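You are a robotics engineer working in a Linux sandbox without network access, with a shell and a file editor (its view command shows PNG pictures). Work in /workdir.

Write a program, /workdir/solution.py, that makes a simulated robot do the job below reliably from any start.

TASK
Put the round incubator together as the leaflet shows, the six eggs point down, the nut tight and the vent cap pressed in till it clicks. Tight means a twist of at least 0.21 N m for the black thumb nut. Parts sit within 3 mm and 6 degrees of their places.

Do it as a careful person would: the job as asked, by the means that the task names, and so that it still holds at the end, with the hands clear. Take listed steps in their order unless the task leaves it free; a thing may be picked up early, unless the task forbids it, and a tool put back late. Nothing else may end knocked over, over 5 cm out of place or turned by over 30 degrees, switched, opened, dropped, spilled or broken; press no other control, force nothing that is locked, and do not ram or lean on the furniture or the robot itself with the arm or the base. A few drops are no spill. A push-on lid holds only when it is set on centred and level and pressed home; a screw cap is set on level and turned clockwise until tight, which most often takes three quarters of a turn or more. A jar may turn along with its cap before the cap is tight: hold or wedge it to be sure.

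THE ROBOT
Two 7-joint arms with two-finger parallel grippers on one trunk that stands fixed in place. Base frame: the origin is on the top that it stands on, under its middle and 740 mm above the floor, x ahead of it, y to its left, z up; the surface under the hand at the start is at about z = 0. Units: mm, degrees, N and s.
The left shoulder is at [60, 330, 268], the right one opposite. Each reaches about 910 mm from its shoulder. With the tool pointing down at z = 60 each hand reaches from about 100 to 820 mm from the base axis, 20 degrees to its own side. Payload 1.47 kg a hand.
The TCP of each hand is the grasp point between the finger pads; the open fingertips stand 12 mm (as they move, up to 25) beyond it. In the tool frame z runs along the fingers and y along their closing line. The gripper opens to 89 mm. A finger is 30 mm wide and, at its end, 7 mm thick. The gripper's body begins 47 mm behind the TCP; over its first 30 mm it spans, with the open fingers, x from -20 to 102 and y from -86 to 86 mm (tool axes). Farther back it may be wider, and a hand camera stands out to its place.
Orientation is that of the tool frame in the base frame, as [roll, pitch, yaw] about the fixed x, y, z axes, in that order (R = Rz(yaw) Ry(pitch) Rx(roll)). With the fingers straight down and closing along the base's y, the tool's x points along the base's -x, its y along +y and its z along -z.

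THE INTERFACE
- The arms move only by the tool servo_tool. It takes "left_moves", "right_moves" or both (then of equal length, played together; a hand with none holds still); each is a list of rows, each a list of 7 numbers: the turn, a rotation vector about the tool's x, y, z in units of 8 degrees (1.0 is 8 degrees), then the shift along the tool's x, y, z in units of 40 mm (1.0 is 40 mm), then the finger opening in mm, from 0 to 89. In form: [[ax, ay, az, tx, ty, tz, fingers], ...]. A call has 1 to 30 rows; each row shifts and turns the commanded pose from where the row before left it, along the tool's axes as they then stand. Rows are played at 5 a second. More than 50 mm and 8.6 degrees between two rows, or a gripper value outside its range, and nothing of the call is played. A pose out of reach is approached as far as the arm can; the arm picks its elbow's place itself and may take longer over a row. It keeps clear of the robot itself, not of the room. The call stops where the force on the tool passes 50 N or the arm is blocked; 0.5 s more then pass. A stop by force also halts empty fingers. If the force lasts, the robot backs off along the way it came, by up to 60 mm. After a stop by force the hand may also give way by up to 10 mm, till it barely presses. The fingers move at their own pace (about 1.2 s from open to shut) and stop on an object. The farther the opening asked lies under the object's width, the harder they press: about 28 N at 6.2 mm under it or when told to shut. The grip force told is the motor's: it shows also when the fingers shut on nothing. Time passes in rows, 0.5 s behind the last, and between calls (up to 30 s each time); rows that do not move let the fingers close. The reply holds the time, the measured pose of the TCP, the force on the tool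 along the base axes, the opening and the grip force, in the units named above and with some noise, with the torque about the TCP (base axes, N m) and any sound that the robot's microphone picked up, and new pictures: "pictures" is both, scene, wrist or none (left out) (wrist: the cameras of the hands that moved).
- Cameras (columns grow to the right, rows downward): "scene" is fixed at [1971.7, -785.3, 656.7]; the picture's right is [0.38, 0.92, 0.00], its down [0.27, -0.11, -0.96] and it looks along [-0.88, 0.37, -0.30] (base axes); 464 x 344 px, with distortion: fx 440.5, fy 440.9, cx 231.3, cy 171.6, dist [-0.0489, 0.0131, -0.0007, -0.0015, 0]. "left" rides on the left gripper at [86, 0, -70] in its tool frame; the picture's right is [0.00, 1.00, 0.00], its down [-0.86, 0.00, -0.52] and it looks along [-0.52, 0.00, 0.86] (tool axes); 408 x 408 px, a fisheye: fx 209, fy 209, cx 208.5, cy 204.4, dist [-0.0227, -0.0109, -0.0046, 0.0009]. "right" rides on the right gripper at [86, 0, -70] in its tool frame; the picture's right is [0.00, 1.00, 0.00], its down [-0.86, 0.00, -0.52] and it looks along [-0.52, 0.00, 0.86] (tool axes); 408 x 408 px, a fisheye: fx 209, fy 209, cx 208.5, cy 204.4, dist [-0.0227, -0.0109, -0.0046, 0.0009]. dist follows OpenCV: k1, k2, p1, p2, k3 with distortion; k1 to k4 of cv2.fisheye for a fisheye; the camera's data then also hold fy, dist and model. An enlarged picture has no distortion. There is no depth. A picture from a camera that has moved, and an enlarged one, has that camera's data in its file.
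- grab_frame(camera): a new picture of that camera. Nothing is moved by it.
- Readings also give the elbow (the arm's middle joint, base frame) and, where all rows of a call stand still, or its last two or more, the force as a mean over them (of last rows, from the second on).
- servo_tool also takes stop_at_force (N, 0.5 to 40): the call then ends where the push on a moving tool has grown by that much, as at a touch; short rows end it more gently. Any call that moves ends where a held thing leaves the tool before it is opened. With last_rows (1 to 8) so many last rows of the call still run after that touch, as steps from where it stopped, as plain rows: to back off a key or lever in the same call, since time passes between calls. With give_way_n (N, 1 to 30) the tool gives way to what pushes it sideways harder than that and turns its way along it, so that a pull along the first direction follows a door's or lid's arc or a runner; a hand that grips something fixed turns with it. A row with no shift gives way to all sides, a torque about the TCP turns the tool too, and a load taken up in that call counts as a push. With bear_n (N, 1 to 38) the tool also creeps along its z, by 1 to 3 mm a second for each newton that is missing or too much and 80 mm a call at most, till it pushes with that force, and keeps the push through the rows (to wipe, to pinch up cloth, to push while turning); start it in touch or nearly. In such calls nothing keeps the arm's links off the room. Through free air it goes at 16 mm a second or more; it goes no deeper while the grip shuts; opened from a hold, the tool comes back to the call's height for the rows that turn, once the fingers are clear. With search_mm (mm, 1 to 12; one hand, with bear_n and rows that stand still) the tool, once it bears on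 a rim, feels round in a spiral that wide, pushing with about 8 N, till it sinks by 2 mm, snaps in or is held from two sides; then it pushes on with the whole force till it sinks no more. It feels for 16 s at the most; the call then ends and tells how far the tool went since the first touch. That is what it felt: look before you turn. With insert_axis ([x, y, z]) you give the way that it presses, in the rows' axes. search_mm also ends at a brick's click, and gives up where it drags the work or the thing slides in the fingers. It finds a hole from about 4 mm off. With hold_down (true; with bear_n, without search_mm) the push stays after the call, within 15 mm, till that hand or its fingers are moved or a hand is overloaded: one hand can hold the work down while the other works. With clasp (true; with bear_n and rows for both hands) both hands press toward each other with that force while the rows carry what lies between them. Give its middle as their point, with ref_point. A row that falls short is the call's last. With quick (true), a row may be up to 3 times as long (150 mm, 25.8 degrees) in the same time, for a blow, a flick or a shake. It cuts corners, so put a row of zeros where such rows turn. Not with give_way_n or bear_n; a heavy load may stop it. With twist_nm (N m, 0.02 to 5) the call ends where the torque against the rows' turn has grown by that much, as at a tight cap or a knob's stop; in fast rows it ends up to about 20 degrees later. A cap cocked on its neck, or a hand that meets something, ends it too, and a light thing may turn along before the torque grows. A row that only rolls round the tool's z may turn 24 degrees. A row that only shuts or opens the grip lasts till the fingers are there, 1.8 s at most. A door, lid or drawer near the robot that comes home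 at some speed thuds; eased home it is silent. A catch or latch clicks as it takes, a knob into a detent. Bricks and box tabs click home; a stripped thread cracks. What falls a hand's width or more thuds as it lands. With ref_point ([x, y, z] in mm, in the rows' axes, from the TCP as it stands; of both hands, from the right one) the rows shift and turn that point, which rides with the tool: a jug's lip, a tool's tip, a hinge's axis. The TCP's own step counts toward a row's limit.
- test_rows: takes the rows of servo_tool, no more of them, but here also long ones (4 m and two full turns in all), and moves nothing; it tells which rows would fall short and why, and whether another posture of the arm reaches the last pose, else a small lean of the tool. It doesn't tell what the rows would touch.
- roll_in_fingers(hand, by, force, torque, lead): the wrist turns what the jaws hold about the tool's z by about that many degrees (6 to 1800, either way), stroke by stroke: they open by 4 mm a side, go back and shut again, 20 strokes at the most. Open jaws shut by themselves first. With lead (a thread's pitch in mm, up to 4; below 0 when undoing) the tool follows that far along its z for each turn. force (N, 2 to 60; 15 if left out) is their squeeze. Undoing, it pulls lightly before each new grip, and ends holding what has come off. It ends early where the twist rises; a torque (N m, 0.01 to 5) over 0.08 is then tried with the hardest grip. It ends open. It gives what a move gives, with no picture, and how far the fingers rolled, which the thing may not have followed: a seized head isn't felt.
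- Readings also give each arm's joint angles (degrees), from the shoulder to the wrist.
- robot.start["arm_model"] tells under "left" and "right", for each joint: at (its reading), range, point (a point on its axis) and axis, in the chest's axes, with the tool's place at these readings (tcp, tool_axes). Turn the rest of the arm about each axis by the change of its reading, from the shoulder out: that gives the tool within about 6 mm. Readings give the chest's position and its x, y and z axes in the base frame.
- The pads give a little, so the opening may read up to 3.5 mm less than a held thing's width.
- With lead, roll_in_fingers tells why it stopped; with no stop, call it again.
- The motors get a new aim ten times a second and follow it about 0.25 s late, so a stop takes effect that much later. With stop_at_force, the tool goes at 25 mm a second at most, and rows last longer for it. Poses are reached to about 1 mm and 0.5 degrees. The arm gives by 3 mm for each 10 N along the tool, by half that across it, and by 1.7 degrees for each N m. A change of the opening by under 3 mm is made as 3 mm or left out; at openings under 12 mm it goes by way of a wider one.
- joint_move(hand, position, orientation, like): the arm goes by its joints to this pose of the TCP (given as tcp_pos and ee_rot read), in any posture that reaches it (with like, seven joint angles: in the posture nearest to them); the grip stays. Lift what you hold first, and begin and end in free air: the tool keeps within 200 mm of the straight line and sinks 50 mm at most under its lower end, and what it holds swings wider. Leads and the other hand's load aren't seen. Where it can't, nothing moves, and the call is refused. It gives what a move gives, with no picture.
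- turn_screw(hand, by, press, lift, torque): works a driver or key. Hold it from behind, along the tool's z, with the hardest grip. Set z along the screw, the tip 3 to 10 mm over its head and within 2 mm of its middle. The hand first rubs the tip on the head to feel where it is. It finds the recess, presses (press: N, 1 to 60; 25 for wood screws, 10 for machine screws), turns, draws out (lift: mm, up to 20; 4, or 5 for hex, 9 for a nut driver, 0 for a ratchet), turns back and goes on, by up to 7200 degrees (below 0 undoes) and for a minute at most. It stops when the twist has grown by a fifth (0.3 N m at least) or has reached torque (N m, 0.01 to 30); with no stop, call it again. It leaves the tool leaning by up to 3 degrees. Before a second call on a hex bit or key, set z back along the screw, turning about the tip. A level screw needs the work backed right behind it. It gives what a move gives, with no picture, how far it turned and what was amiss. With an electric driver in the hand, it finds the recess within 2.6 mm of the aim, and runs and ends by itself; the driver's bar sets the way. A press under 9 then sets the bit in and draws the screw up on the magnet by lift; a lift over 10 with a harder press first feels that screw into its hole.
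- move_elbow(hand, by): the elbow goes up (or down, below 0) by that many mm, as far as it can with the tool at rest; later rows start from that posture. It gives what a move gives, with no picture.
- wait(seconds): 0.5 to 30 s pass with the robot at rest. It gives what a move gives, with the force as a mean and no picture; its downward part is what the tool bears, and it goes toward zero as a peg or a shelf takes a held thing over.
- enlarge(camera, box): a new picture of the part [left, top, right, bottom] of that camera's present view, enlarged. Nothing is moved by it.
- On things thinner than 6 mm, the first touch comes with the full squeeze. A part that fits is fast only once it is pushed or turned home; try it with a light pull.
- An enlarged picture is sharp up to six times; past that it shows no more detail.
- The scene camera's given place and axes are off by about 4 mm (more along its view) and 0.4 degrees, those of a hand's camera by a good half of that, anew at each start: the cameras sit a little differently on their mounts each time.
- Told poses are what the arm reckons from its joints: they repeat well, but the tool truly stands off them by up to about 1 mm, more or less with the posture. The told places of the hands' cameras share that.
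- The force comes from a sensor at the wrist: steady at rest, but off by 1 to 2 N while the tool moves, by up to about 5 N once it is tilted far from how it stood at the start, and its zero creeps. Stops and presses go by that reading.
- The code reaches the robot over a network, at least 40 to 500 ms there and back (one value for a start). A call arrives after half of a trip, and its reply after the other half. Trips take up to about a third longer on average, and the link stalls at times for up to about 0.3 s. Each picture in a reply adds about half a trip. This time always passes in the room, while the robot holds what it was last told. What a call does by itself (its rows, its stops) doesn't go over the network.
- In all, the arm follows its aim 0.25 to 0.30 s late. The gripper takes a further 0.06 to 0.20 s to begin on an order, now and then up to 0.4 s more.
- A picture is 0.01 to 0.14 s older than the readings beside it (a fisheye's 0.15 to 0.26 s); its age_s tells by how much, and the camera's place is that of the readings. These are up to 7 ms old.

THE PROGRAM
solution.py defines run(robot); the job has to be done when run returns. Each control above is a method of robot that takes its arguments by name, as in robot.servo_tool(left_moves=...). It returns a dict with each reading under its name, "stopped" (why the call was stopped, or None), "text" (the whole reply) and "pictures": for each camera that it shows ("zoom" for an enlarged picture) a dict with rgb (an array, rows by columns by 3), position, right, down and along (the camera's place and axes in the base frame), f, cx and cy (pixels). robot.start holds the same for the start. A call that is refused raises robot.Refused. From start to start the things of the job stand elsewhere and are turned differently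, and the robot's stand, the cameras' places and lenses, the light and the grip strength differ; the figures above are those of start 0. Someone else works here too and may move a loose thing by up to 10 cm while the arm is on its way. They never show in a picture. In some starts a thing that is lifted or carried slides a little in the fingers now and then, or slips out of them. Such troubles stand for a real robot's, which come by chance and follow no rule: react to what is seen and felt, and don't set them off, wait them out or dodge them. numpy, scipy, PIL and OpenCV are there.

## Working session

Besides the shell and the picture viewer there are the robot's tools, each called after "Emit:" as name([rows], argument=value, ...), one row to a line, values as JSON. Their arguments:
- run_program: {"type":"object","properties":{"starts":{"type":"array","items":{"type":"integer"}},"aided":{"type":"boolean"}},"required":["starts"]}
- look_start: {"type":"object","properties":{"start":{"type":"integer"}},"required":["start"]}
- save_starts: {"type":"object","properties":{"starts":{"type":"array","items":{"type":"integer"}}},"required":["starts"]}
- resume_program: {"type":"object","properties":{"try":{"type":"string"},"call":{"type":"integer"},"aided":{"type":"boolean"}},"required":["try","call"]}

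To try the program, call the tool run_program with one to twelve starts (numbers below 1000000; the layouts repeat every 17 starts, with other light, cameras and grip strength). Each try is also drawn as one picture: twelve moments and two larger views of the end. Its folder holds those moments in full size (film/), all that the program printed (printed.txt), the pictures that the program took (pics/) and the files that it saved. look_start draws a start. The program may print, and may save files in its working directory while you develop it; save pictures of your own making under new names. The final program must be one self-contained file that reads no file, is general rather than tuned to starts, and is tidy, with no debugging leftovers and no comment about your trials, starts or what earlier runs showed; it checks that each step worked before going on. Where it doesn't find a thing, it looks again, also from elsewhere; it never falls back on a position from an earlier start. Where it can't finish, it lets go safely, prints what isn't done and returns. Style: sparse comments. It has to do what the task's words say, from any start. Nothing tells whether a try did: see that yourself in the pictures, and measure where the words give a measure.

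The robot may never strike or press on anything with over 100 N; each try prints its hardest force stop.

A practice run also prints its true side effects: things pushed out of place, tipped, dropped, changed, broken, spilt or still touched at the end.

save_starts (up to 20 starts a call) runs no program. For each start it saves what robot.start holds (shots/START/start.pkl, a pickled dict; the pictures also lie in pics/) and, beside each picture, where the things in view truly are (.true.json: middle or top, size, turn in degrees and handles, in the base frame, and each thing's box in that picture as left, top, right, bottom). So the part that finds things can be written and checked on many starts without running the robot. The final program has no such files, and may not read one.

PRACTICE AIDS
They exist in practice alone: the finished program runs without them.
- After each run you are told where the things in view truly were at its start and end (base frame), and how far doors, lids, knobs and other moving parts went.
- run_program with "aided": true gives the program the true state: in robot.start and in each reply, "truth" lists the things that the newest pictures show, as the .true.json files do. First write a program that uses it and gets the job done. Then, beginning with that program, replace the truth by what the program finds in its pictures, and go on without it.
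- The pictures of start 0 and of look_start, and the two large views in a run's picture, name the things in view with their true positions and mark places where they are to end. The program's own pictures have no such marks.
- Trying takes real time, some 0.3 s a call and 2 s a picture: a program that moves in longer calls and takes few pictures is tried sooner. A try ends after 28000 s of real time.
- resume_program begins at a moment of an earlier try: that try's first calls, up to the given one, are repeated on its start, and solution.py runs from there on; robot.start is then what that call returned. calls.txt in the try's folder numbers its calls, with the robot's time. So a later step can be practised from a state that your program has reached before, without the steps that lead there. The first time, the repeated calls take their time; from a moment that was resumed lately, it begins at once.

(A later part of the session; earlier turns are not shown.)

```bash
cd /workdir; cat src/30_world.py src/40_pictures.py src/50_finding.py
```

```text
# ---------------------------------------------------------------- the room

def solid_distances(solids, points):
    """Distance of each point from each upright ring with rounded edges."""
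    x, y, inner, outer, bottom, top, rounding = solids.T.astype(np.float32)
    points = points.astype(np.float32)[..., None]
    radial = np.hypot(points[..., 0, :] - x, points[..., 1, :] - y)
    across = np.maximum(radial - outer + rounding, np.where(inner > 0, inner - radial, -np.inf))
    along = np.maximum(points[..., 2, :] - top, bottom - points[..., 2, :]) + rounding
    return np.hypot(np.maximum(across, 0), np.maximum(along, 0)) + np.minimum(np.maximum(across, along), 0) - rounding


def stand_distances(stand, points):
    """Distance of each point from the leaflet's board, its foot and the struts between them."""
    local = apply(inverse(stand), points)
    front, top, rear = STAND
    corners = [(front, top), (front, rear), (front + 0.65 * (top - front), rear)]
    distances = []
    for (a, b), half_width in zip(corners, (STAND_HALF_WIDTH, STAND_HALF_WIDTH, 130)):
        share = np.clip((local[..., 1:] - a) @ (b - a) / norm(b - a) ** 2, 0, 1)
        across = norm(local[..., 1:] - a - share[..., None] * (b - a))
        distances.append(np.hypot(across, np.maximum(np.abs(local[..., 0]) - half_width, 0)))
    return np.min(distances, 0) - 2


def solids_of(thing):
    solids = np.array(thing.kind.solids, float)
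    centres = apply(thing.pose, np.c_[solids[:, :2], solids[:, 4:6].mean(1)])
    half = (solids[:, 5] - solids[:, 4]) / 2
    if tilt_of(thing.pose) > 20:
        half = solids[:, 3] = np.maximum(half, solids[:, 3])
    return np.c_[centres[:, :2], solids[:, 2:4], centres[:, 2] - half, centres[:, 2] + half, solids[:, 6]]


def balls_as_solids(balls):
    x, y, z, radius = balls.T
    return np.c_[x, y, 0 * x, radius, z - radius, z + radius, radius]


def placed(balls, tool):
    """Balls in the tool frame, carried to one pose or to several."""
    centres = apply(np.asarray(tool), balls[:, :3])
    return np.concatenate([centres, np.broadcast_to(balls[:, 3:], centres.shape[:-1] + (1,))], -1)


class Obstacles:
    """What one hand has to keep clear of."""

    def __init__(self, things, stand, fixed, own):
        self.things = np.vstack([solids_of(t) for t in things] + [np.empty((0, 7))])
        self.stand, self.fixed, self.own = stand, fixed, own

    def room(self, balls, own=True, table=True):
        """The free space around each ball."""
        points = balls[..., :3]
        low, high = points.reshape(-1, 3).min(0) - 140, points.reshape(-1, 3).max(0) + 140
        solids = np.vstack([self.things, self.fixed] + [self.own] * own)
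        near = (np.abs(solids[:, :2] - (low + high)[:2] / 2) < (high - low)[:2] / 2 + solids[:, 3:4]).all(1)
        solids = solids[near & (solids[:, 5] > low[2])]
        room = np.minimum(points[..., 0] + 190, 200)
        if table:
            room = np.minimum(room, points[..., 2])
        if len(solids):
            room = np.minimum(room, solid_distances(solids, points).min(-1))
        if self.stand is not None:
            room = np.minimum(room, stand_distances(self.stand, points) - 4)
        return room - balls[..., 3]

    def tool_room(self, balls, tools):
        """The free space around the balls of a tool at each of its poses."""
        return self.room(placed(balls, tools)).min(-1)

    def arm_room(self, arm, postures):
        balls = np.array([arm.link_balls(joints) for joints in postures])
        return min(self.room(balls, own=False).min(), self.room(balls[:, :3]).min())


# ---------------------------------------------------------------- pictures

WOOD = np.array([0.30, -0.31])      # the table's log(red / green) and log(blue / green) in neutral light
CAMERA_IN_TOOL = np.array([86.0, 0.0, -70.0])


@dataclass
class Eye:
    """What has been learnt about one camera."""
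    mount: np.ndarray = field(default_factory=lambda: np.zeros(6))
    casts: list = field(default_factory=list)


def ramp(value, none, full):
    return np.clip((value - none) / (full - none), 0, 1)


class Lens:
    """Where a camera stands and how it projects."""

    def __init__(self, data, eye, tool):
        self.data, self.eye, self.tool = data, eye, tool
        self.told = pose(np.array([data["right"], data["down"], data["along"]]).T, data["position"])

    def frame(self, mount=None):
        mount = self.eye.mount if mount is None else mount
        return nudged(self.told, (np.reshape(mount, (2, 3)) @ self.tool[:3, :3].T).ravel())

    def project(self, points, mount=None):
        data = self.data
        x, y, z = np.moveaxis(apply(inverse(self.frame(mount)), points), -1, 0)
        off_axis = np.maximum(np.hypot(x, y), 1e-6)
        angle = np.arctan2(off_axis, z)
        if data.get("model") == "fisheye":
            angle = np.minimum(angle, 1.4)
            radius = angle * np.polyval([*data["dist"][::-1], 1], angle ** 2)
        else:
            radius = np.tan(np.minimum(angle, 1.2))
            if data.get("dist") is not None:
                radius = radius * np.polyval([*data["dist"][1::-1], 1], np.minimum(radius, 1) ** 2)
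        scale = radius / off_axis
        return np.stack([data["cx"] + data["f"] * x * scale, data["cy"] + data.get("fy", data["f"]) * y * scale], -1)

    def scale(self, points):
        """Pixels to the millimetre."""
        return self.data["f"] / norm(points - self.told[:3, 3])


class Picture(Lens):
    def __init__(self, data, eye, tool):
        super().__init__(data, eye, tool)
        rgb = data["rgb"].astype(np.float32)
        self.wide = data.get("dist") is not None
        self.image = cv2.GaussianBlur(rgb, (0, 0), 0.8)
        red, green, blue = cv2.split(np.log(cv2.GaussianBlur(rgb, (0, 0), 1.0 if self.wide else 1.8) + 4))
        self.chroma, self.light = np.dstack([red - green, blue - green]), green
        self.clear = np.ones(green.shape, np.uint8)
        if data.get("model") == "fisheye":
            rows, columns = np.indices(green.shape)
            self.clear[np.hypot(columns - data["cx"], rows - data["cy"]) > 218] = 0
        self.shares = {}

    def hide(self, points, margin=0):
        """Marks the picture of a convex body as not to be used."""
        hull = cv2.convexHull(np.round(self.project(points)).astype(np.int32))
        cv2.fillConvexPoly(self.clear, hull, 0)
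        cv2.polylines(self.clear, [hull], True, 0, 1 + 2 * int(margin * self.scale(points).mean()))

    def hide_balls(self, balls):
        depth = apply(inverse(self.told), balls[:, :3])[:, 2]
        for ball in balls[depth > 0.5 * balls[:, 3]]:
            if norm(ball[:3] - self.told[:3, 3]) > ball[3] + 5:
                self.hide(ball[:3] + ball[3] * SPHERE)

    def hide_gripper(self, tool, opening):
        tip, half = fingertip(opening), opening / 2
        for side in (-1, 1):
            for x, y, z in ((15, 7.5, (0, 22, 45)), (8, 13.5, (11, 25, 45))):
                self.hide(apply(tool, list(product((-x, x), (side * half, side * (half + y)), tip - np.array(z)))), 1.2)
        self.hide_balls(placed(gripper_balls(opening), tool)[gripper_balls(opening)[:, 3] > 6])
        self.hide(apply(tool, list(product((0, 22), np.linspace(-42, 42, 7), (-47, -58, -70)))), 1)

    def sample(self, image, pixels):
        pixels = pixels.astype(np.float32).reshape((-1,) + pixels.shape[-2:])
        return cv2.remap(image, pixels, None, cv2.INTER_LINEAR, borderMode=cv2.BORDER_CONSTANT)

    def learn_cast(self):
        """Notes how the table's colour comes out in this camera."""
        pixels = self.project(plane((100, -300), (800, 300), 10, 0))
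        chroma = self.sample(self.chroma, pixels)[self.sample(self.clear, pixels) > 0]
        wood = chroma[norm(chroma - WOOD) < 0.2]
        if len(wood) > 400:
            self.eye.casts.append(np.median(wood, 0) - WOOD)

    def share(self, colour):
        """How well each pixel fits a colour, from 0 to 1."""
        if colour not in self.shares:
            u, v = np.moveaxis(self.chroma - (np.median(self.eye.casts, 0) if self.eye.casts else 0), -1, 0)
            wood = ramp(u, 0.11, 0.17) * ramp(v, -0.08, -0.15) * ramp(v, -0.6, -0.5) * ramp(u + v, 0.24, 0.16)
            lit = self.light[(wood > 0.5) & (self.clear > 0)]
            light = self.light - (np.median(lit) if len(lit) > 500 else 4.5)
            neutral = ramp(np.abs(u), 0.18, 0.1) * ramp(np.abs(v + 0.04), 0.26, 0.18)
            self.shares = {name: share.astype(np.float32) for name, share in {
                "wood": wood,
                "grass": ramp(u, -0.04, -0.1) * ramp(v, -0.25, -0.35) * ramp(v - u, 0, -0.1),
                "blue": ramp(v - 0.3 * u, 0.1, 0.22) * ramp(u, 0, -0.1) * ramp(v, 0.04, 0.12),
                "teal": ramp(u, -0.16, -0.32) * ramp(v, 0.12, 0.04) * ramp(v - u, 0, 0.12),
                "orange": ramp(v, -0.46, -0.62) * ramp(u, 0.2, 0.3),
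                "red": ramp(u + v, 0.16, 0.32) * ramp(u, 0.2, 0.3),
                "egg": ramp(u, -0.04, -0.11) * ramp(u, -0.36, -0.28) * ramp(np.abs(v + 0.02), 0.2, 0.13)
                * ramp(light, -0.35, -0.1),
                "black": ramp(u - v, 0.4, 0.2) * ramp(np.abs(u), 0.25, 0.15) * ramp(v, 0.25, 0.15)
                * ramp(light, 0.25, 0),
                "pale": neutral * ramp(light, -0.5, -0.2),
            }.items()}
        return self.shares[colour]


SPHERE = np.vstack([polar(np.cos(e), np.arange(0, 360, 45), np.sin(e)) for e in np.linspace(-1.2, 1.2, 5)])


def plane(low, high, step, z):
    x, y = np.meshgrid(np.arange(low[0], high[0], step), np.arange(low[1], high[1], step), indexing="ij")
    return np.dstack([x, y, np.full(x.shape, z)]).astype(float)


def disc(radius):
    size = np.arange(-np.ceil(radius), np.ceil(radius) + 1)
    return ramp(np.hypot(*np.meshgrid(size, size)), radius + 0.5, radius - 0.5).astype(np.float32)


def band(inner, outer):
    kernel = disc(outer)
    if inner > 0:
        kernel -= np.pad(disc(inner), (len(kernel) - len(disc(inner))) // 2)
    return kernel / kernel.sum()


# ---------------------------------------------------------------- finding things

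TABLE = ((-60, -760), (1040, 760))


def spots(name, pictures, area=TABLE, level=0.0, count=12):
    """The likeliest places of a kind of thing that stands at a level, as (score, position), best first."""
    kind = KINDS[name]
    radius = kind.radius
    step = 2.0 if area[1][0] - area[0][0] < 400 and radius < 50 else 4.0
    height = {"carousel": 14, "dome": 90}.get(name, kind.middle[2])
    grid = plane(area[0], area[1], step, level + height)
    core = band((17 if name == "dome" else 0) / step, (1 if radius > 23 else 0.8) * radius / step)
    halo = band((radius + 6) / step, (radius + 16) / step)
    hits, bare = [], []
    for picture in pictures:
        pixels = picture.project(grid)
        clear = picture.sample(picture.clear, pixels).astype(np.float32)
        colour = picture.sample(picture.share(kind.colour), pixels) * clear
        wood = picture.sample(picture.share("wood"), pixels) * clear
        seen, around = (cv2.filter2D(clear, -1, kernel) for kernel in (core, halo))
        inside = cv2.filter2D(colour, -1, core) / np.maximum(seen, 0.7)
        hits.append(inside - cv2.filter2D(colour, -1, halo) / np.maximum(around, 0.3))
        bare.append(cv2.filter2D(wood, -1, core))
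    best = min(3, len(pictures))
    score = np.sort(hits, 0)[-best:].mean(0) - np.sort(bare, 0)[-best:].mean(0)
    found = []
    for _ in range(count):
        cell = np.unravel_index(np.argmax(score), score.shape)
        found.append((float(score[cell]), np.r_[grid[cell][:2], level]))
        score[norm(grid - grid[cell]) < 1.6 * radius] = -9
    return found


def stand_points(spacing):
    """Points on the stand's board and foot, and the same along their edges with the edges' directions."""
    across = np.linspace(-STAND_HALF_WIDTH, STAND_HALF_WIDTH, round(420 / spacing) + 1)
    faces, edges = [], []
    for end in STAND[1:]:
        side = np.linspace(STAND[0], end, round(norm(end - STAND[0]) / spacing) + 1)
        along = np.r_[0, end - STAND[0]] / norm(end - STAND[0])
        faces.append(np.array([(x, *yz) for x in across for yz in side]))
        edges += [(x, *yz, *along) for x in across[[0, -1]] for yz in side[1:-1]]
        edges += [(x, *yz, 1, 0, 0) for x in across[1:-1] for yz in side[[0, -1]]]
    return faces, np.array(edges)


def find_stand(pictures):
    """The pose of the leaflet's stand: it is pale from everywhere, and no table shows through it."""
    step, reach = 15, 20
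    grids = np.array([plane((-300, -1000), (1400, 1000), step, z) for z in np.arange(0, 330, step)])
    through, pale, depths = np.zeros(grids.shape[:3]), np.zeros(grids.shape[:3]), []
    for picture in pictures:
        open_view = (picture.share("wood") + picture.share("grass") > 0.5) & (picture.clear > 0)
        open_view = cv2.morphologyEx(open_view.astype(np.uint8), cv2.MORPH_OPEN, np.ones((5, 5)))
        depths.append(cv2.distanceTransform(open_view, cv2.DIST_L2, 3))
        pixels = picture.project(grids)
        through += (picture.sample(depths[-1], pixels).reshape(pale.shape) > 9 * picture.scale(grids))
        pale += picture.sample(picture.share("pale") * picture.clear, pixels).reshape(pale.shape)
    solid = (np.minimum(pale, 4) / 4 - np.minimum(through, 2)).astype(np.float32)

    points = np.vstack(stand_points(60)[0])
    guesses = []
    for roll, heading in product((0, 60, 85, 120, -99), range(0, 360, 10)):
        turned = turn(z=heading) @ turn(x=roll)
        turned[2, 3] = -apply(turned, points)[:, 2].min()
        cells = np.round(apply(turned, points) / step).astype(int)
        rows, columns = solid.shape[1] - 2 * reach, solid.shape[2] - 2 * reach
        score = sum(solid[z, reach + x:reach + x + rows, reach + y:reach + y + columns]
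                    for x, y, z in np.clip(cells, (-reach, -reach, 0), (reach, reach, len(solid) - 1)))
        x, y = np.unravel_index(np.argmax(score), score.shape)
        guesses.append((score[x, y] / len(points), shift(*grids[0, x + reach, y + reach]) @ turned))
    guesses.sort(key=lambda guess: -guess[0])
    return guesses, depths
```

```bash
cd /workdir; cat dev/build.sh dev/lib.py dev/data.py dev/pics.py dev/t1.py dev/mont.py; cat dev/explib.py; cat dev/e10.py
```

```text
#!/bin/bash
# usage: build.sh [extra files]  -> solution.py
cd /workdir; cat src/[1-9]*.py "$@" > solution.py
import glob as _g
for _f in sorted(_g.glob('/workdir/src/[1-9]*.py')): exec(compile(open(_f).read(),_f,'exec'))
np.set_printoptions(precision=2,suppress=True,linewidth=200)
import glob,pickle,os,numpy as np
RUNS={int(d.split('start')[1]):d for d in sorted(glob.glob('/workdir/runs/01[56]_start*'))}
def views(s,pat='sv_*'):
    return [pickle.load(open(f,'rb')) for f in sorted(glob.glob(f'{RUNS[s]}/{pat}.pkl'))]
SHORT={'round incubator base':'base','water pot':'pot','egg carousel':'carousel','hatching egg':'egg','clear dome':'dome','black thumb nut':'nut','vent cap':'cap','hatching egg holder':'holder','leaflet':'leaflet'}
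def truth(s):
    T={}
    for v in views(s)+[dict(state=pickle.load(open(RUNS[s]+'/start.pkl','rb')))]:
        for t in v['state']['truth']: T[(t['name'],tuple(t['centre']))]=dict(t,kind=SHORT.get(t['name'],t['name']))
    return list(T.values())
from lib import *
from data import *
def tool_of(st,h): return pose(Rotation.from_euler('xyz',st[h+'_ee_rot'],degrees=True).as_matrix(),st[h+'_tcp_pos'])
def mkpic(v,eyes,arms):
    st=v['state']; h=v['hand']
    p=Picture(v,eyes[h],np.eye(4) if h=='scene' else tool_of(st,h)); p.name=v['name']
    for g in HANDS:
        p.hide_gripper(tool_of(st,g),st[g+'_gripper_width'])
        p.hide_balls(arms[g].link_balls(np.array(st[g+'_joint angles']))[0 if g!=h else 5:])
        for x,y,_,r,b,t,_ in arms[g].column: p.hide(np.vstack([polar(r,np.arange(0,360,30),z)+(x,y,0) for z in(b,t)]))
    for x,y,_,r,b,t,_ in MAST: p.hide(np.vstack([polar(r,np.arange(0,360,30),z)+(x,y,0) for z in(b,t)]))
    return p
def load(s,pat='sv_*'):
    st=pickle.load(open(RUNS[s]+'/start.pkl','rb')); arms={h:Arm(st['arm_model'][h],st) for h in HANDS}
    eyes={h:Eye() for h in('left','right','scene')}
    P=[mkpic(v,eyes,arms) for v in views(s,'sv_*')]
    for p in P: p.learn_cast()
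    return (P if pat=='sv_*' else [mkpic(v,eyes,arms) for v in views(s,pat)]),eyes
COL=dict(wood=(30,70,120),grass=(60,200,120),pale=(220,220,220),black=(255,0,255),blue=(255,80,0),teal=(120,140,0),orange=(0,150,255),red=(0,0,255),egg=(255,255,0))
def labels(p):
    im=np.full(p.image.shape,90,np.uint8)
    for k,c in COL.items(): im[p.share(k)>.5]=c
    im[p.clear==0]=p.image[p.clear==0][:,::-1]*.6
    return im
def grid(ims,cols,size,out):
    ims=[cv2.resize(i,(size,size),interpolation=cv2.INTER_AREA) for i in ims]
    while len(ims)%cols: ims.append(ims[0]*0)
    cv2.imwrite(out,np.vstack([np.hstack(ims[i:i+cols]) for i in range(0,len(ims),cols)]))
from pics import *
ims=[]
for s,names in((0,('sv_right4','sv_left3','sv_scene')),(6,('sv_left2','sv_right2','sv_left1')),(7,('sv_left4','sv_right0','sv_scene')),(11,('sv_right2','sv_left5','sv_right1')),(16,('sv_right6','sv_left3','sv_right7'))):
    P,e=load(s); ims+=[labels(p) for p in P if p.name in names]
grid(ims,5,380,'/tmp/a.png')
import sys,cv2,numpy as np
out,cols,size=sys.argv[1],int(sys.argv[2]),int(sys.argv[3])
ims=[]
for f in sys.argv[4:]:
    im=cv2.imread(f); k=size/max(im.shape[:2]); im=cv2.resize(im,None,fx=k,fy=k,interpolation=cv2.INTER_CUBIC if k>1 else cv2.INTER_AREA)
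    cv2.putText(im,f.split('/')[-1][:-4],(3,13),0,.45,(0,255,255),1); ims.append(im)
H=max(i.shape[0] for i in ims); W=max(i.shape[1] for i in ims)
M=np.zeros((H*((len(ims)+cols-1)//cols),W*cols,3),np.uint8)
for i,im in enumerate(ims): M[i//cols*H:i//cols*H+im.shape[0],i%cols*W:i%cols*W+im.shape[1]]=im
cv2.imwrite(out,M)
import numpy as np, cv2, pickle, time
from scipy.spatial.transform import Rotation as Rot
np.set_printoptions(precision=2, suppress=True, linewidth=200)
def rotv(v): return Rot.from_rotvec(v).as_matrix()
def logm(R): return Rot.from_matrix(R).as_rotvec()
def down(psi):
    c,s=np.cos(np.radians(psi)),np.sin(np.radians(psi))
    return np.array([[c,s,0],[s,-c,0],[0,0,-1.]])
class Bot:
    def __init__(s,robot):
        s.r=robot; s.st=dict(robot.start); s.n=0; s.w={'left':89,'right':89}; s.shots=[]
    def upd(s,r):
        s.st.update({k:v for k,v in r.items() if k!='pictures'}); return r
    def pose(s,h):
        return np.array(s.st[h+'_tcp_pos'],float), Rot.from_euler('xyz',s.st[h+'_ee_rot'],degrees=True).as_matrix()
    def rows(s,h,p1,R1,w=None,step=45,start=None,ang=8):
        p0,R0=start or s.pose(h); p1=np.array(p1,float)
        w=s.w[h] if w is None else w
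        v=logm(R0.T@R1)
        n=int(max(1,np.ceil(np.linalg.norm(p1-p0)/step),np.ceil(np.degrees(np.linalg.norm(v))/ang)))
        out=[];R=R0
        for i in range(n):
            out.append([*(np.degrees(v)/n/8),*(R.T@(p1-p0)/n/40),w]); R=R@rotv(v/n)
        return [[float(x) for x in r] for r in out]
    def go(s,h,p,R=None,w=None,step=45,ang=8,verbose=True,**kw):
        if R is None: R=s.pose(h)[1]
        if w is not None: s.w[h]=w
        rows=s.rows(h,p,R,w,step,ang=ang)
        for i in range(0,len(rows),30):
            r=s.upd(s.r.servo_tool(**{h+'_moves':rows[i:i+30]},**kw))
            if r['stopped']: break
        p1,R1=s.pose(h)
        if verbose: print('go',h,np.array(p,float),'err',p1-p,np.degrees(logm(R.T@R1)),'q',s.st[h+'_joint angles'],'elb',s.st[h+'_elbow'],'F',s.st[h+'_wrist_force'],'w',s.st[h+'_gripper_width'],s.st[h+'_grip_force'],'t',s.st['t'],r['stopped'])
        return r
    def grip(s,h,w):
        s.w[h]=w
        r=s.upd(s.r.servo_tool(**{h+'_moves':[[0,0,0,0,0,0,w]]}))
        print('grip',h,w,'->',s.st[h+'_gripper_width'],s.st[h+'_grip_force'],s.st[h+'_wrist_force'])
        return r
    def keep(s,name,p,h):
        d=dict(p); d['name']=name; d['hand']=h
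        d['state']={k:v for k,v in s.st.items() if k not in('pictures','text','arm_model')}
        s.shots.append(d); pickle.dump(d,open(name+'.pkl','wb')); cv2.imwrite(name+'.png',p['rgb'][...,::-1]); return d
    def frame(s,cam,name):
        r=s.upd(s.r.grab_frame(camera=cam)); return s.keep(name,r['pictures'][cam],cam)
    def camera(s,cam):
        c=dict(s.r.start['pictures'][cam]) if cam in s.r.start.get('pictures',{}) else dict(CAM0[cam])
        if cam!='scene':
            p,R=s.pose(cam)
            c['position']=p+R@[86,0,-70]; c['right']=R@[0,1,0]; c['down']=R@[-.857,0,-.515]; c['along']=R@[-.515,0,.857]
        return c
    def zoom(s,cam,P,rad,name):
        c=s.camera(cam); uv=project(c,np.array([P],float))[0]
        d=np.linalg.norm(np.array(P)-c['position']); k=c['f']*rad/d
        W,H=(464,344) if cam=='scene' else (408,408)
        box=[int(max(0,uv[0]-k)),int(max(0,uv[1]-k)),int(min(W,uv[0]+k)),int(min(H,uv[1]+k))]
        r=s.upd(s.r.enlarge(camera=cam,box=box)); return s.keep(name,r['pictures']['zoom'],cam)
CAM0={h:dict(f=209.,fy=209.,cx=208.5,cy=204.4,dist=[-0.0227,-0.0109,-0.0046,0.0009],model='fisheye') for h in('left','right')}
def project(c,P):
    Q=(np.asarray(P,float)-c['position'])@np.array([c['right'],c['down'],c['along']]).T
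    m=c.get('model'); 
    if m=='fisheye':
        r=np.hypot(Q[...,0],Q[...,1]); th=np.arctan2(r,Q[...,2]); k=c['dist']; t2=th*th
        td=th*(1+t2*(k[0]+t2*(k[1]+t2*(k[2]+t2*k[3])))); x=Q[...,0]*td/np.maximum(r,1e-9); y=Q[...,1]*td/np.maximum(r,1e-9)
    else:
        x=Q[...,0]/Q[...,2]; y=Q[...,1]/Q[...,2]
        if m=='radial':
            k1,k2,p1,p2,k3=c['dist']; r2=x*x+y*y; g=1+r2*(k1+r2*(k2+r2*k3))
            x,y=x*g+2*p1*x*y+p2*(r2+2*x*x), y*g+p1*(r2+2*y*y)+2*p2*x*y
    return np.stack([c['cx']+c['f']*x,c['cy']+c.get('fy',c['f'])*y],-1)
class Kin:
    def __init__(s,m,st):
        s.q0=np.radians(m['at']); s.lim=np.radians(m['range'])
        C=np.array(st['chest axes']).T; o=np.array(st['chest position'])
        s.pt=np.array(m['point'])@C.T+o; s.ax=np.array(m['axis'])@C.T; s.ax/=np.linalg.norm(s.ax,axis=1)[:,None]
        s.tcp=C@np.array(m['tcp'])+o; s.R=C@np.array(m['tool_axes']).T
    def fk(s,q):
        R=np.eye(3); t=np.zeros(3); P=[];A=[]
        for i in range(7):
            P.append(R@s.pt[i]+t); A.append(R@s.ax[i])
            D=rotv(s.ax[i]*(q[i]-s.q0[i])); t=R@(s.pt[i]-D@s.pt[i])+t; R=R@D
        return np.array(P),np.array(A),R@s.tcp+t,R@s.R
    def ik(s,p,R,q,n=60,free=None):
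        q=np.array(q,float)
        for _ in range(n):
            P,A,t,Rt=s.fk(q)
            e=np.r_[p-t,300*logm(R@Rt.T)]
            if np.linalg.norm(e)<.05: break
            J=np.vstack([np.cross(A,t-P).T,300*A.T])
            if free is not None: J=J*free
            dq=J.T@np.linalg.solve(J@J.T+25*np.eye(6),e); dq*=min(1,.3/np.abs(dq).max())
            q=np.clip(q+dq,s.lim[:,0],s.lim[:,1])
        return q,np.linalg.norm(e)
    def natural(s,p,R):
        d=np.array(p)-s.pt[0]; az=np.arctan2(d[1],d[0]); sg=s.ax[0][2]
        psi=np.arctan2(R[1,0],R[0,0]); j7=((az-psi+np.pi)%(2*np.pi)-np.pi)*sg
        return s.ik(np.array(p,float),R,[az*sg,.3,0,1.6,0,1.2,j7],free=np.array([1,1,0,1,1,1,1.]))
def mk(robot):
    b=Bot(robot); b.K={h:Kin(robot.start['arm_model'][h],robot.start) for h in('left','right')} if 'arm_model' in robot.start else None
    def jm(h,p,R):
        q,e=b.K[h].natural(p,R)
        r=b.upd(robot.joint_move(hand=h,position=list(map(float,p)),orientation=Rot.from_matrix(R).as_euler('xyz',degrees=True).tolist(),like=np.degrees(q).tolist()))
        print('jm',b.st[h+'_tcp_pos'],b.st[h+'_joint angles'],b.st['t'],r['stopped'])
    b.jm=jm
    def az(h,p): return np.degrees(np.arctan2(p[1]-(330 if h=='left' else -330),p[0]-60))
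    b.az=az
    def thing(name,i=0): return [t for t in robot.start['truth'] if t['name']==name][i]
    b.thing=thing
    return b
def run(robot):
    import io,contextlib
    with contextlib.redirect_stdout(io.StringIO()): run2(robot)
def run2(robot):
    b=mk(robot)
    pickle.dump(dict(robot.start),open('start.pkl','wb'))
    def tilt(psi,a): return down(psi)@rotv([0,np.radians(a),0])
    def jm(h,az,r,a=0,z=400):
        sg=1 if h=='left' else -1; az*=-sg
        p=np.array([60+r*np.cos(np.radians(az)),330*sg+r*np.sin(np.radians(az)),z]); b.jm(h,p,tilt(az,a))
    for h in('left','right'):
        p,R=b.pose(h)
        if p[2]<380: b.go(h,[p[0],p[1],400])
    try: jm('right',-15,330); jm('left',-15,330)
    except robot.Refused: jm('left',-15,330); jm('right',-15,330)
    b.frame('scene','sv_scene')
    B=b.thing('round incubator base'); y=np.radians(B['yaw']-90); c=np.array(B['centre'][:2])-8*np.array([np.cos(y),np.sin(y)])
    for h in('left','right'):
        for i,v in enumerate([(0,420,25),(0,640,35),(25,660,35),(35,520,15),(50,400,0),(62,290,0),(20,300,0)]):
            jm(h,*v); b.frame(h,f'sv_{h}{i}')
        az=b.az(h,c)
        for i,d in enumerate((-100,0,100)):
            R=down(az+d); p=np.r_[c,190]-R[:,0]*45
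            if i==0: b.jm(h,p+[0,0,170],R)
            b.go(h,p,R); b.frame(h,f'calf_{h}{i}'); b.zoom(h,[*c,40],120,f'cal_{h}{i}')
        b.go(h,p+[0,0,170])
        jm(h,-15,330); b.frame(h,f'sv_{h}7')
    if abs(B['centre'][0]-430)<2 and abs(B['centre'][1]-53)<2:
        for i,psi in enumerate((0,90,-90)):
            b.jm('left',np.array([420,150,330.]),down(psi))
            R=np.array([[0,0,1.],[1,0,0],[0,1,0]]).T@rotv([0,np.radians(-0),0])
            if i==0: b.jm('right',np.array([420,-180,400.]),down(90)@rotv([0,np.radians(80),0]))
            b.frame('right',f'g{i}'); b.zoom('right',[420,150,440],170,f'gz{i}')
        jm('right',-15,330); jm('left',-15,330)
```

```bash
cd /workdir; ls runs/015_start0 runs/006_start4 runs/007_start4 runs/008_start4 runs/009_start4 | grep -v pkl | tr '\n' ' '; python dev/mont.py /tmp/a.png 5 380 runs/015_start0/sv_scene.png runs/015_start0/sv_left{0,2,3,4,5}.png runs/015_start0/sv_right{0,2,3,4,5,7}.png runs/015_start0/cal_left{0,1}.png runs/015_start0/calf_left0.png; cat dev/meas.py | head -60
```

```text
runs/006_start4: baseH_0.png baseH_1.png baseH_2.png baseH_3.png baseH_s.png baseR_0.png baseR_1.png baseR_2.png baseR_3.png baseR_s.png base_0.png base_1.png base_2.png base_3.png base_s.png calls.txt cap_0.png cap_1.png cap_2.png cap_3.png cap_s.png car_0.png car_1.png car_2.png car_3.png car_s.png collar_0.png collar_1.png collar_2.png collar_3.png collar_s.png dome_0.png dome_1.png dome_2.png dome_3.png dome_s.png egg_0.png egg_1.png egg_2.png egg_3.png egg_s.png film film.png holder_0.png holder_1.png holder_s.png hub_0.png hub_1.png hub_2.png hub_3.png hub_s.png nut_0.png nut_1.png nut_2.png nut_3.png nut_s.png pics pot_0.png pot_1.png pot_2.png pot_3.png pot_s.png printed.txt shaft_0.png shaft_1.png shaft_2.png shaft_3.png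 shaft_s.png solution.py  runs/007_start4: calls.txt car_grip.png car_held.png car_in.png film film.png nut_grip.png nut_held.png nut_on0.png nut_on1.png nut_on2.png nut_on3.png nut_on4.png pics pot_grip.png pot_held.png pot_in.png printed.txt solution.py  runs/008_start4: calls.txt cap_grip.png cap_held.png cap_on.png dome_grip.png dome_held.png dome_in.png dome_on.png egg2_grip.png egg2_held.png egg2_in.png egg_grip.png egg_held.png egg_in.png film film.png pics printed.txt solution.py  runs/009_start4: calls.txt cap_grip.png cap_held.png cap_on.png cap_on2.png dome_grip.png dome_held.png dome_in.png dome_on.png film film.png pics printed.txt solution.py  runs/015_start0: cal_left0.png cal_left1.png cal_left2.png cal_right0.png cal_right1.png cal_right2.png calf_left0.png calf_left1.png calf_left2.png calf_right0.png calf_right1.png calf_right2.png calls.txt film film.png pics printed.txt solution.py sv_left0.png sv_left1.png sv_left2.png sv_left3.png sv_left4.png sv_left5.png sv_left6.png sv_left7.png sv_right0.png sv_right1.png sv_right2.png sv_right3.png sv_right4.png sv_right5.png sv_right6.png sv_right7.png sv_scene.png from explib import *
def load(f):
    d=pickle.load(open(f+'.pkl','rb')); d['img']=cv2.GaussianBlur(d['rgb'].astype(np.float32),(0,0),.7); return d
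def fixcam(c,fx):
    R=np.array([c['right'],c['down'],c['along']]).T
    R2=R@rotv(np.radians(fx[3:6])); d=dict(c); d['position']=c['position']+R@fx[:3]; d['right'],d['down'],d['along']=R2.T; return d
def circ(c,r,z,n=72,a0=0,a1=360):
    a=np.radians(np.linspace(a0,a1,n,endpoint=False)); return np.c_[c[0]+r*np.cos(a),c[1]+r*np.sin(a),np.full(n,z)], np.c_[-np.sin(a),np.cos(a),0*a]
def seg(A,B,n=6):
    t=np.linspace(.2,.8,n)[:,None]; A=np.array(A);B=np.array(B); return A+(B-A)*t, np.tile((B-A)/np.linalg.norm(B-A),(n,1))
def poly(c,r,z,a,k=6):
    V=[[c[0]+r*np.cos(np.radians(a+360/k*i)),c[1]+r*np.sin(np.radians(a+360/k*i)),z] for i in range(k+1)]
    S=[seg(V[i],V[i+1]) for i in range(k)]; return np.vstack([s[0] for s in S]),np.vstack([s[1] for s in S])
def edges(img,uv,n,w):
    s=np.arange(-w-1,w+1.01,.5); X=(uv[:,None]+n[:,None]*s[None,:,None]).astype(np.float32)
    pr=cv2.remap(img,X[...,0],X[...,1],cv2.INTER_LINEAR,borderMode=cv2.BORDER_REPLICATE)
    g=np.linalg.norm(pr[:,2:]-pr[:,:-2],axis=2); s=s[1:-1]
    pk=(g[:,1:-1]>=g[:,:-2])&(g[:,1:-1]>g[:,2:])
    k=np.argmax(g[:,1:-1]*pk*np.exp(-.5*(s[1:-1]/w*1.3)**2),1)+1; i=np.arange(len(k))
    a,b,c=g[i,k-1],g[i,k],g[i,k+1]; off=s[k]+.25*(a-c)/np.minimum(a-2*b+c,-1e-6)
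    ok=pk.any(1)&(b>4)&(uv[:,0]>2)&(uv[:,1]>2)&(uv[:,0]<img.shape[1]-3)&(uv[:,1]<img.shape[0]-3)
    return off,ok
def bundle(views,model,par,free,widths=(2.,1.2,.8,.6,.5),show=None):
    # model(par,view)->list of (P,T)
    def cam(p,v): return fixcam(v,np.array([p.get(v['hand']+str(i),0) for i in range(6)]))
    par=dict(par)
    for k in free: par.setdefault(k,0.)
    for wmm in widths:
        obs=[]
        for v in views:
            c=cam(par,v); M=model(par,v); P=np.vstack([m[0] for m in M]);T=np.vstack([m[1] for m in M])
            uv=project(c,P); t=project(c,P+.01*T)-uv; n=np.c_[t[:,1],-t[:,0]]; n/=np.linalg.norm(n,axis=1)[:,None]
            sc=c['f']/np.linalg.norm(P.mean(0)-c['position'])
            off,ok=edges(v['img'],uv,n,max(1.5,round(wmm*sc*2)/2)); obs.append((uv+n*off[:,None],n,ok,sc))
        def res(p):
            return [((project(cam(p,v),np.vstack([m[0] for m in model(p,v)]))-o[0])*o[1]).sum(1)[o[2]]/o[3]**.5/2 for v,o in zip(views,obs)]
        for it in range(2):
            r=np.concatenate(res(par)); J=np.array([(np.concatenate(res({**par,k:par[k]+.01}))-r)/.01 for k in free]).T
            d=np.zeros(len(free))
            for _ in range(8):
                w=1/(1+((r+J@d)/(.25*wmm))**2)
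                pw=np.array([(.3 if k[-1] in '012' else 30) if k[:-1] in('left','right','scene') else 0 for k in free]); x0=np.array([par[k] for k in free])
                d=-np.linalg.solve(J.T@(J*w[:,None])+np.diag(pw+1e-3),J.T@(w*r)+pw*x0)
            for k,x in zip(free,d): par[k]+=x
    print({k:round(float(par[k]),2) for k in free}); print('med res',[round(float(np.median(abs(x))),2) for x in res(par)])
    if show: draw(views,model,par,show)
    return par
def draw(views,model,par,show,cols=3,k=1.3):
    ims=[]
    for v in views:
        c=fixcam(v,np.array([par.get(v['hand']+str(i),0) for i in range(6)]))
        im=np.zeros((int(408*k)+1,int(464*k)+1,3),np.uint8); a=cv2.resize(v['rgb'][...,::-1],None,fx=k,fy=k,interpolation=cv2.INTER_CUBIC); im[:a.shape[0],:a.shape[1]]=a
        for m in model(par,v):
            for u in project(c,m[0]):
                u=(u+.5)*k-.5; cv2.circle(im,(int(u[0]*16),int(u[1]*16)),12,(255,0,255),-1,cv2.LINE_AA,4)
        ims.append(im)
    while len(ims)%cols: ims.append(ims[0]*0)
    cv2.imwrite(show,np.vstack([np.hstack(ims[i:i+cols]) for i in range(0,len(ims),cols)]))
def back(c,uv,z):
    d=np.array(c['along'])+np.array(c['right'])*(uv[0]-c['cx'])/c['f']+np.array(c['down'])*(uv[1]-c['cy'])/c['f']
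```

View /tmp/a.png

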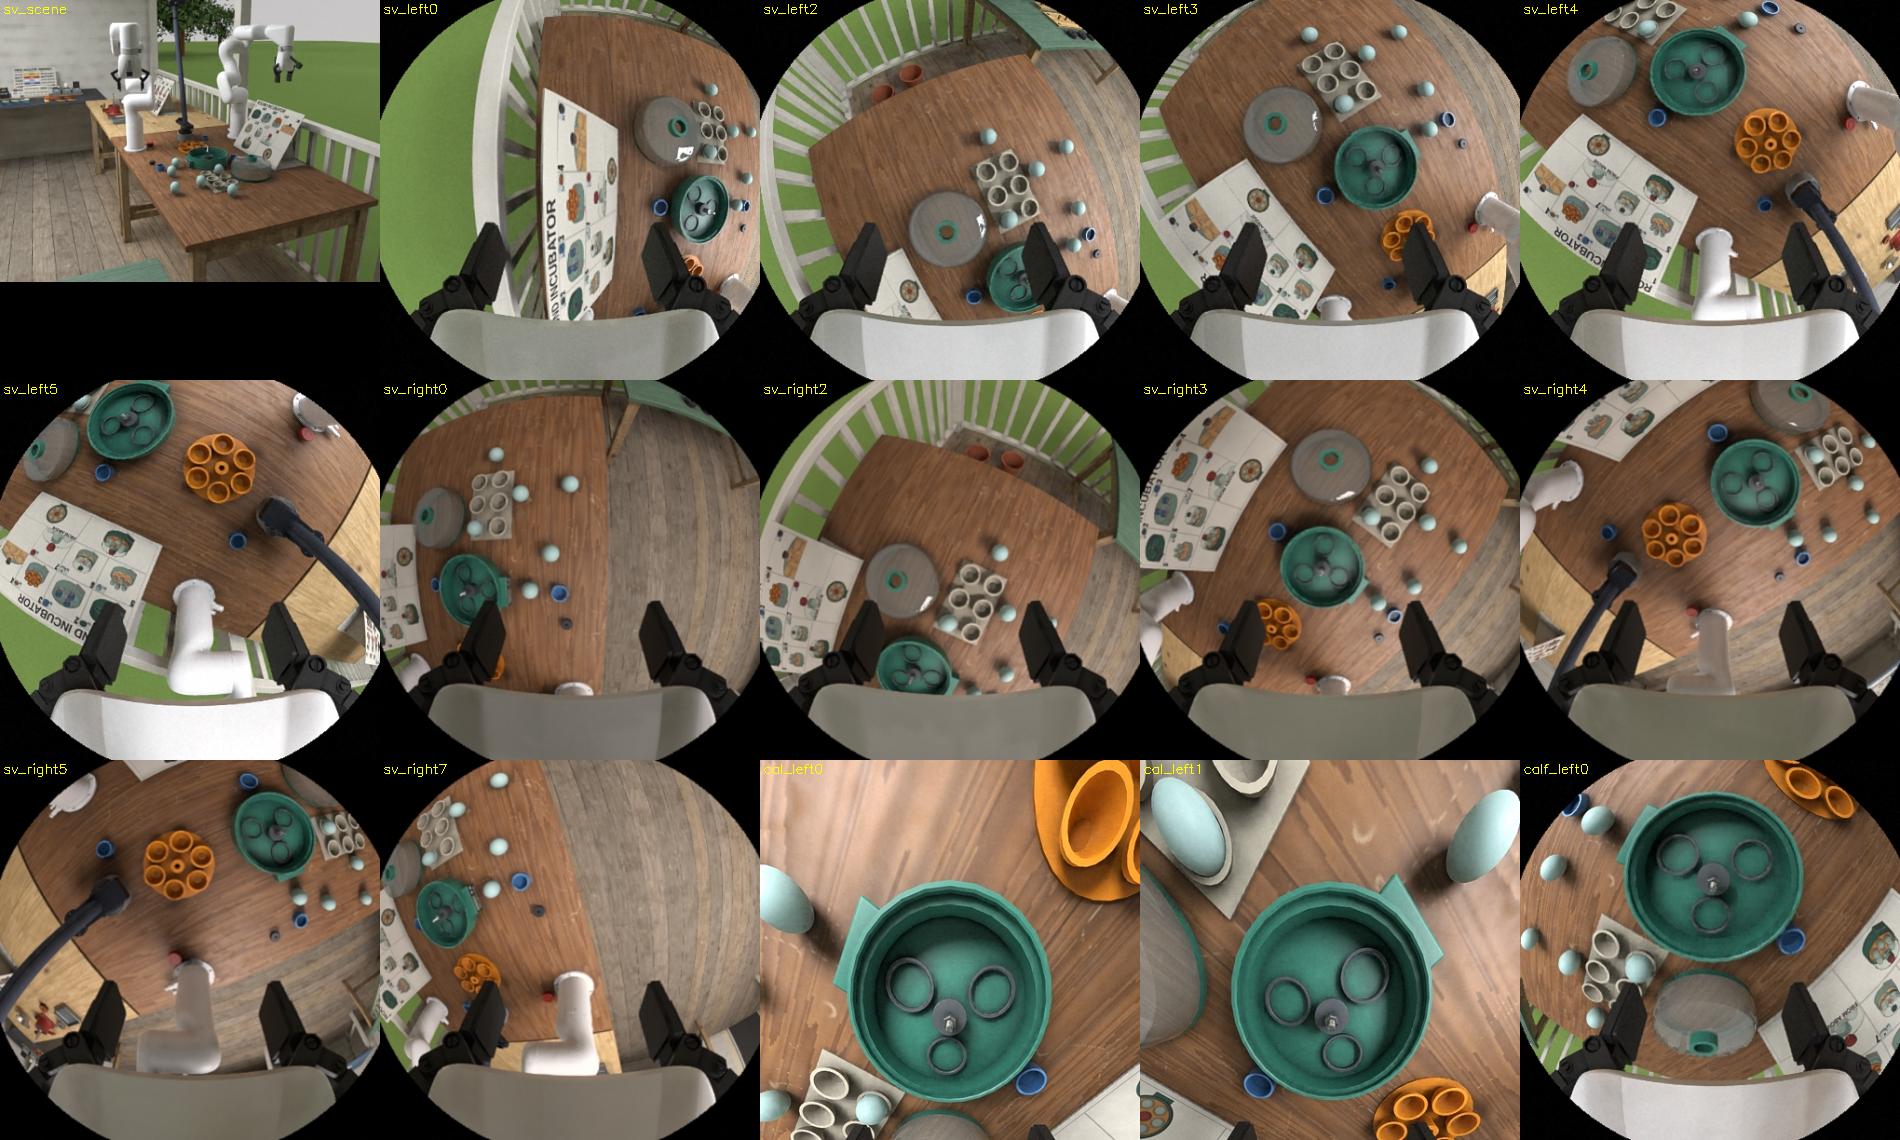

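```bash
cd /workdir; R=runs/006_start4; python dev/mont.py /tmp/a.png 6 320 $R/{cap_0,nut_0,pot_0,egg_0,car_0,dome_0,collar_0,hub_0,shaft_0,holder_0}.png runs/007_start4/{pot_held,car_held,car_in,nut_held,nut_on0}.png runs/008_start4/{egg_held,egg_in,egg2_held}.png runs/009_start4/{dome_held,dome_in,dome_on,cap_held,cap_on,cap_on2}.png
```

```text
(no output)
```

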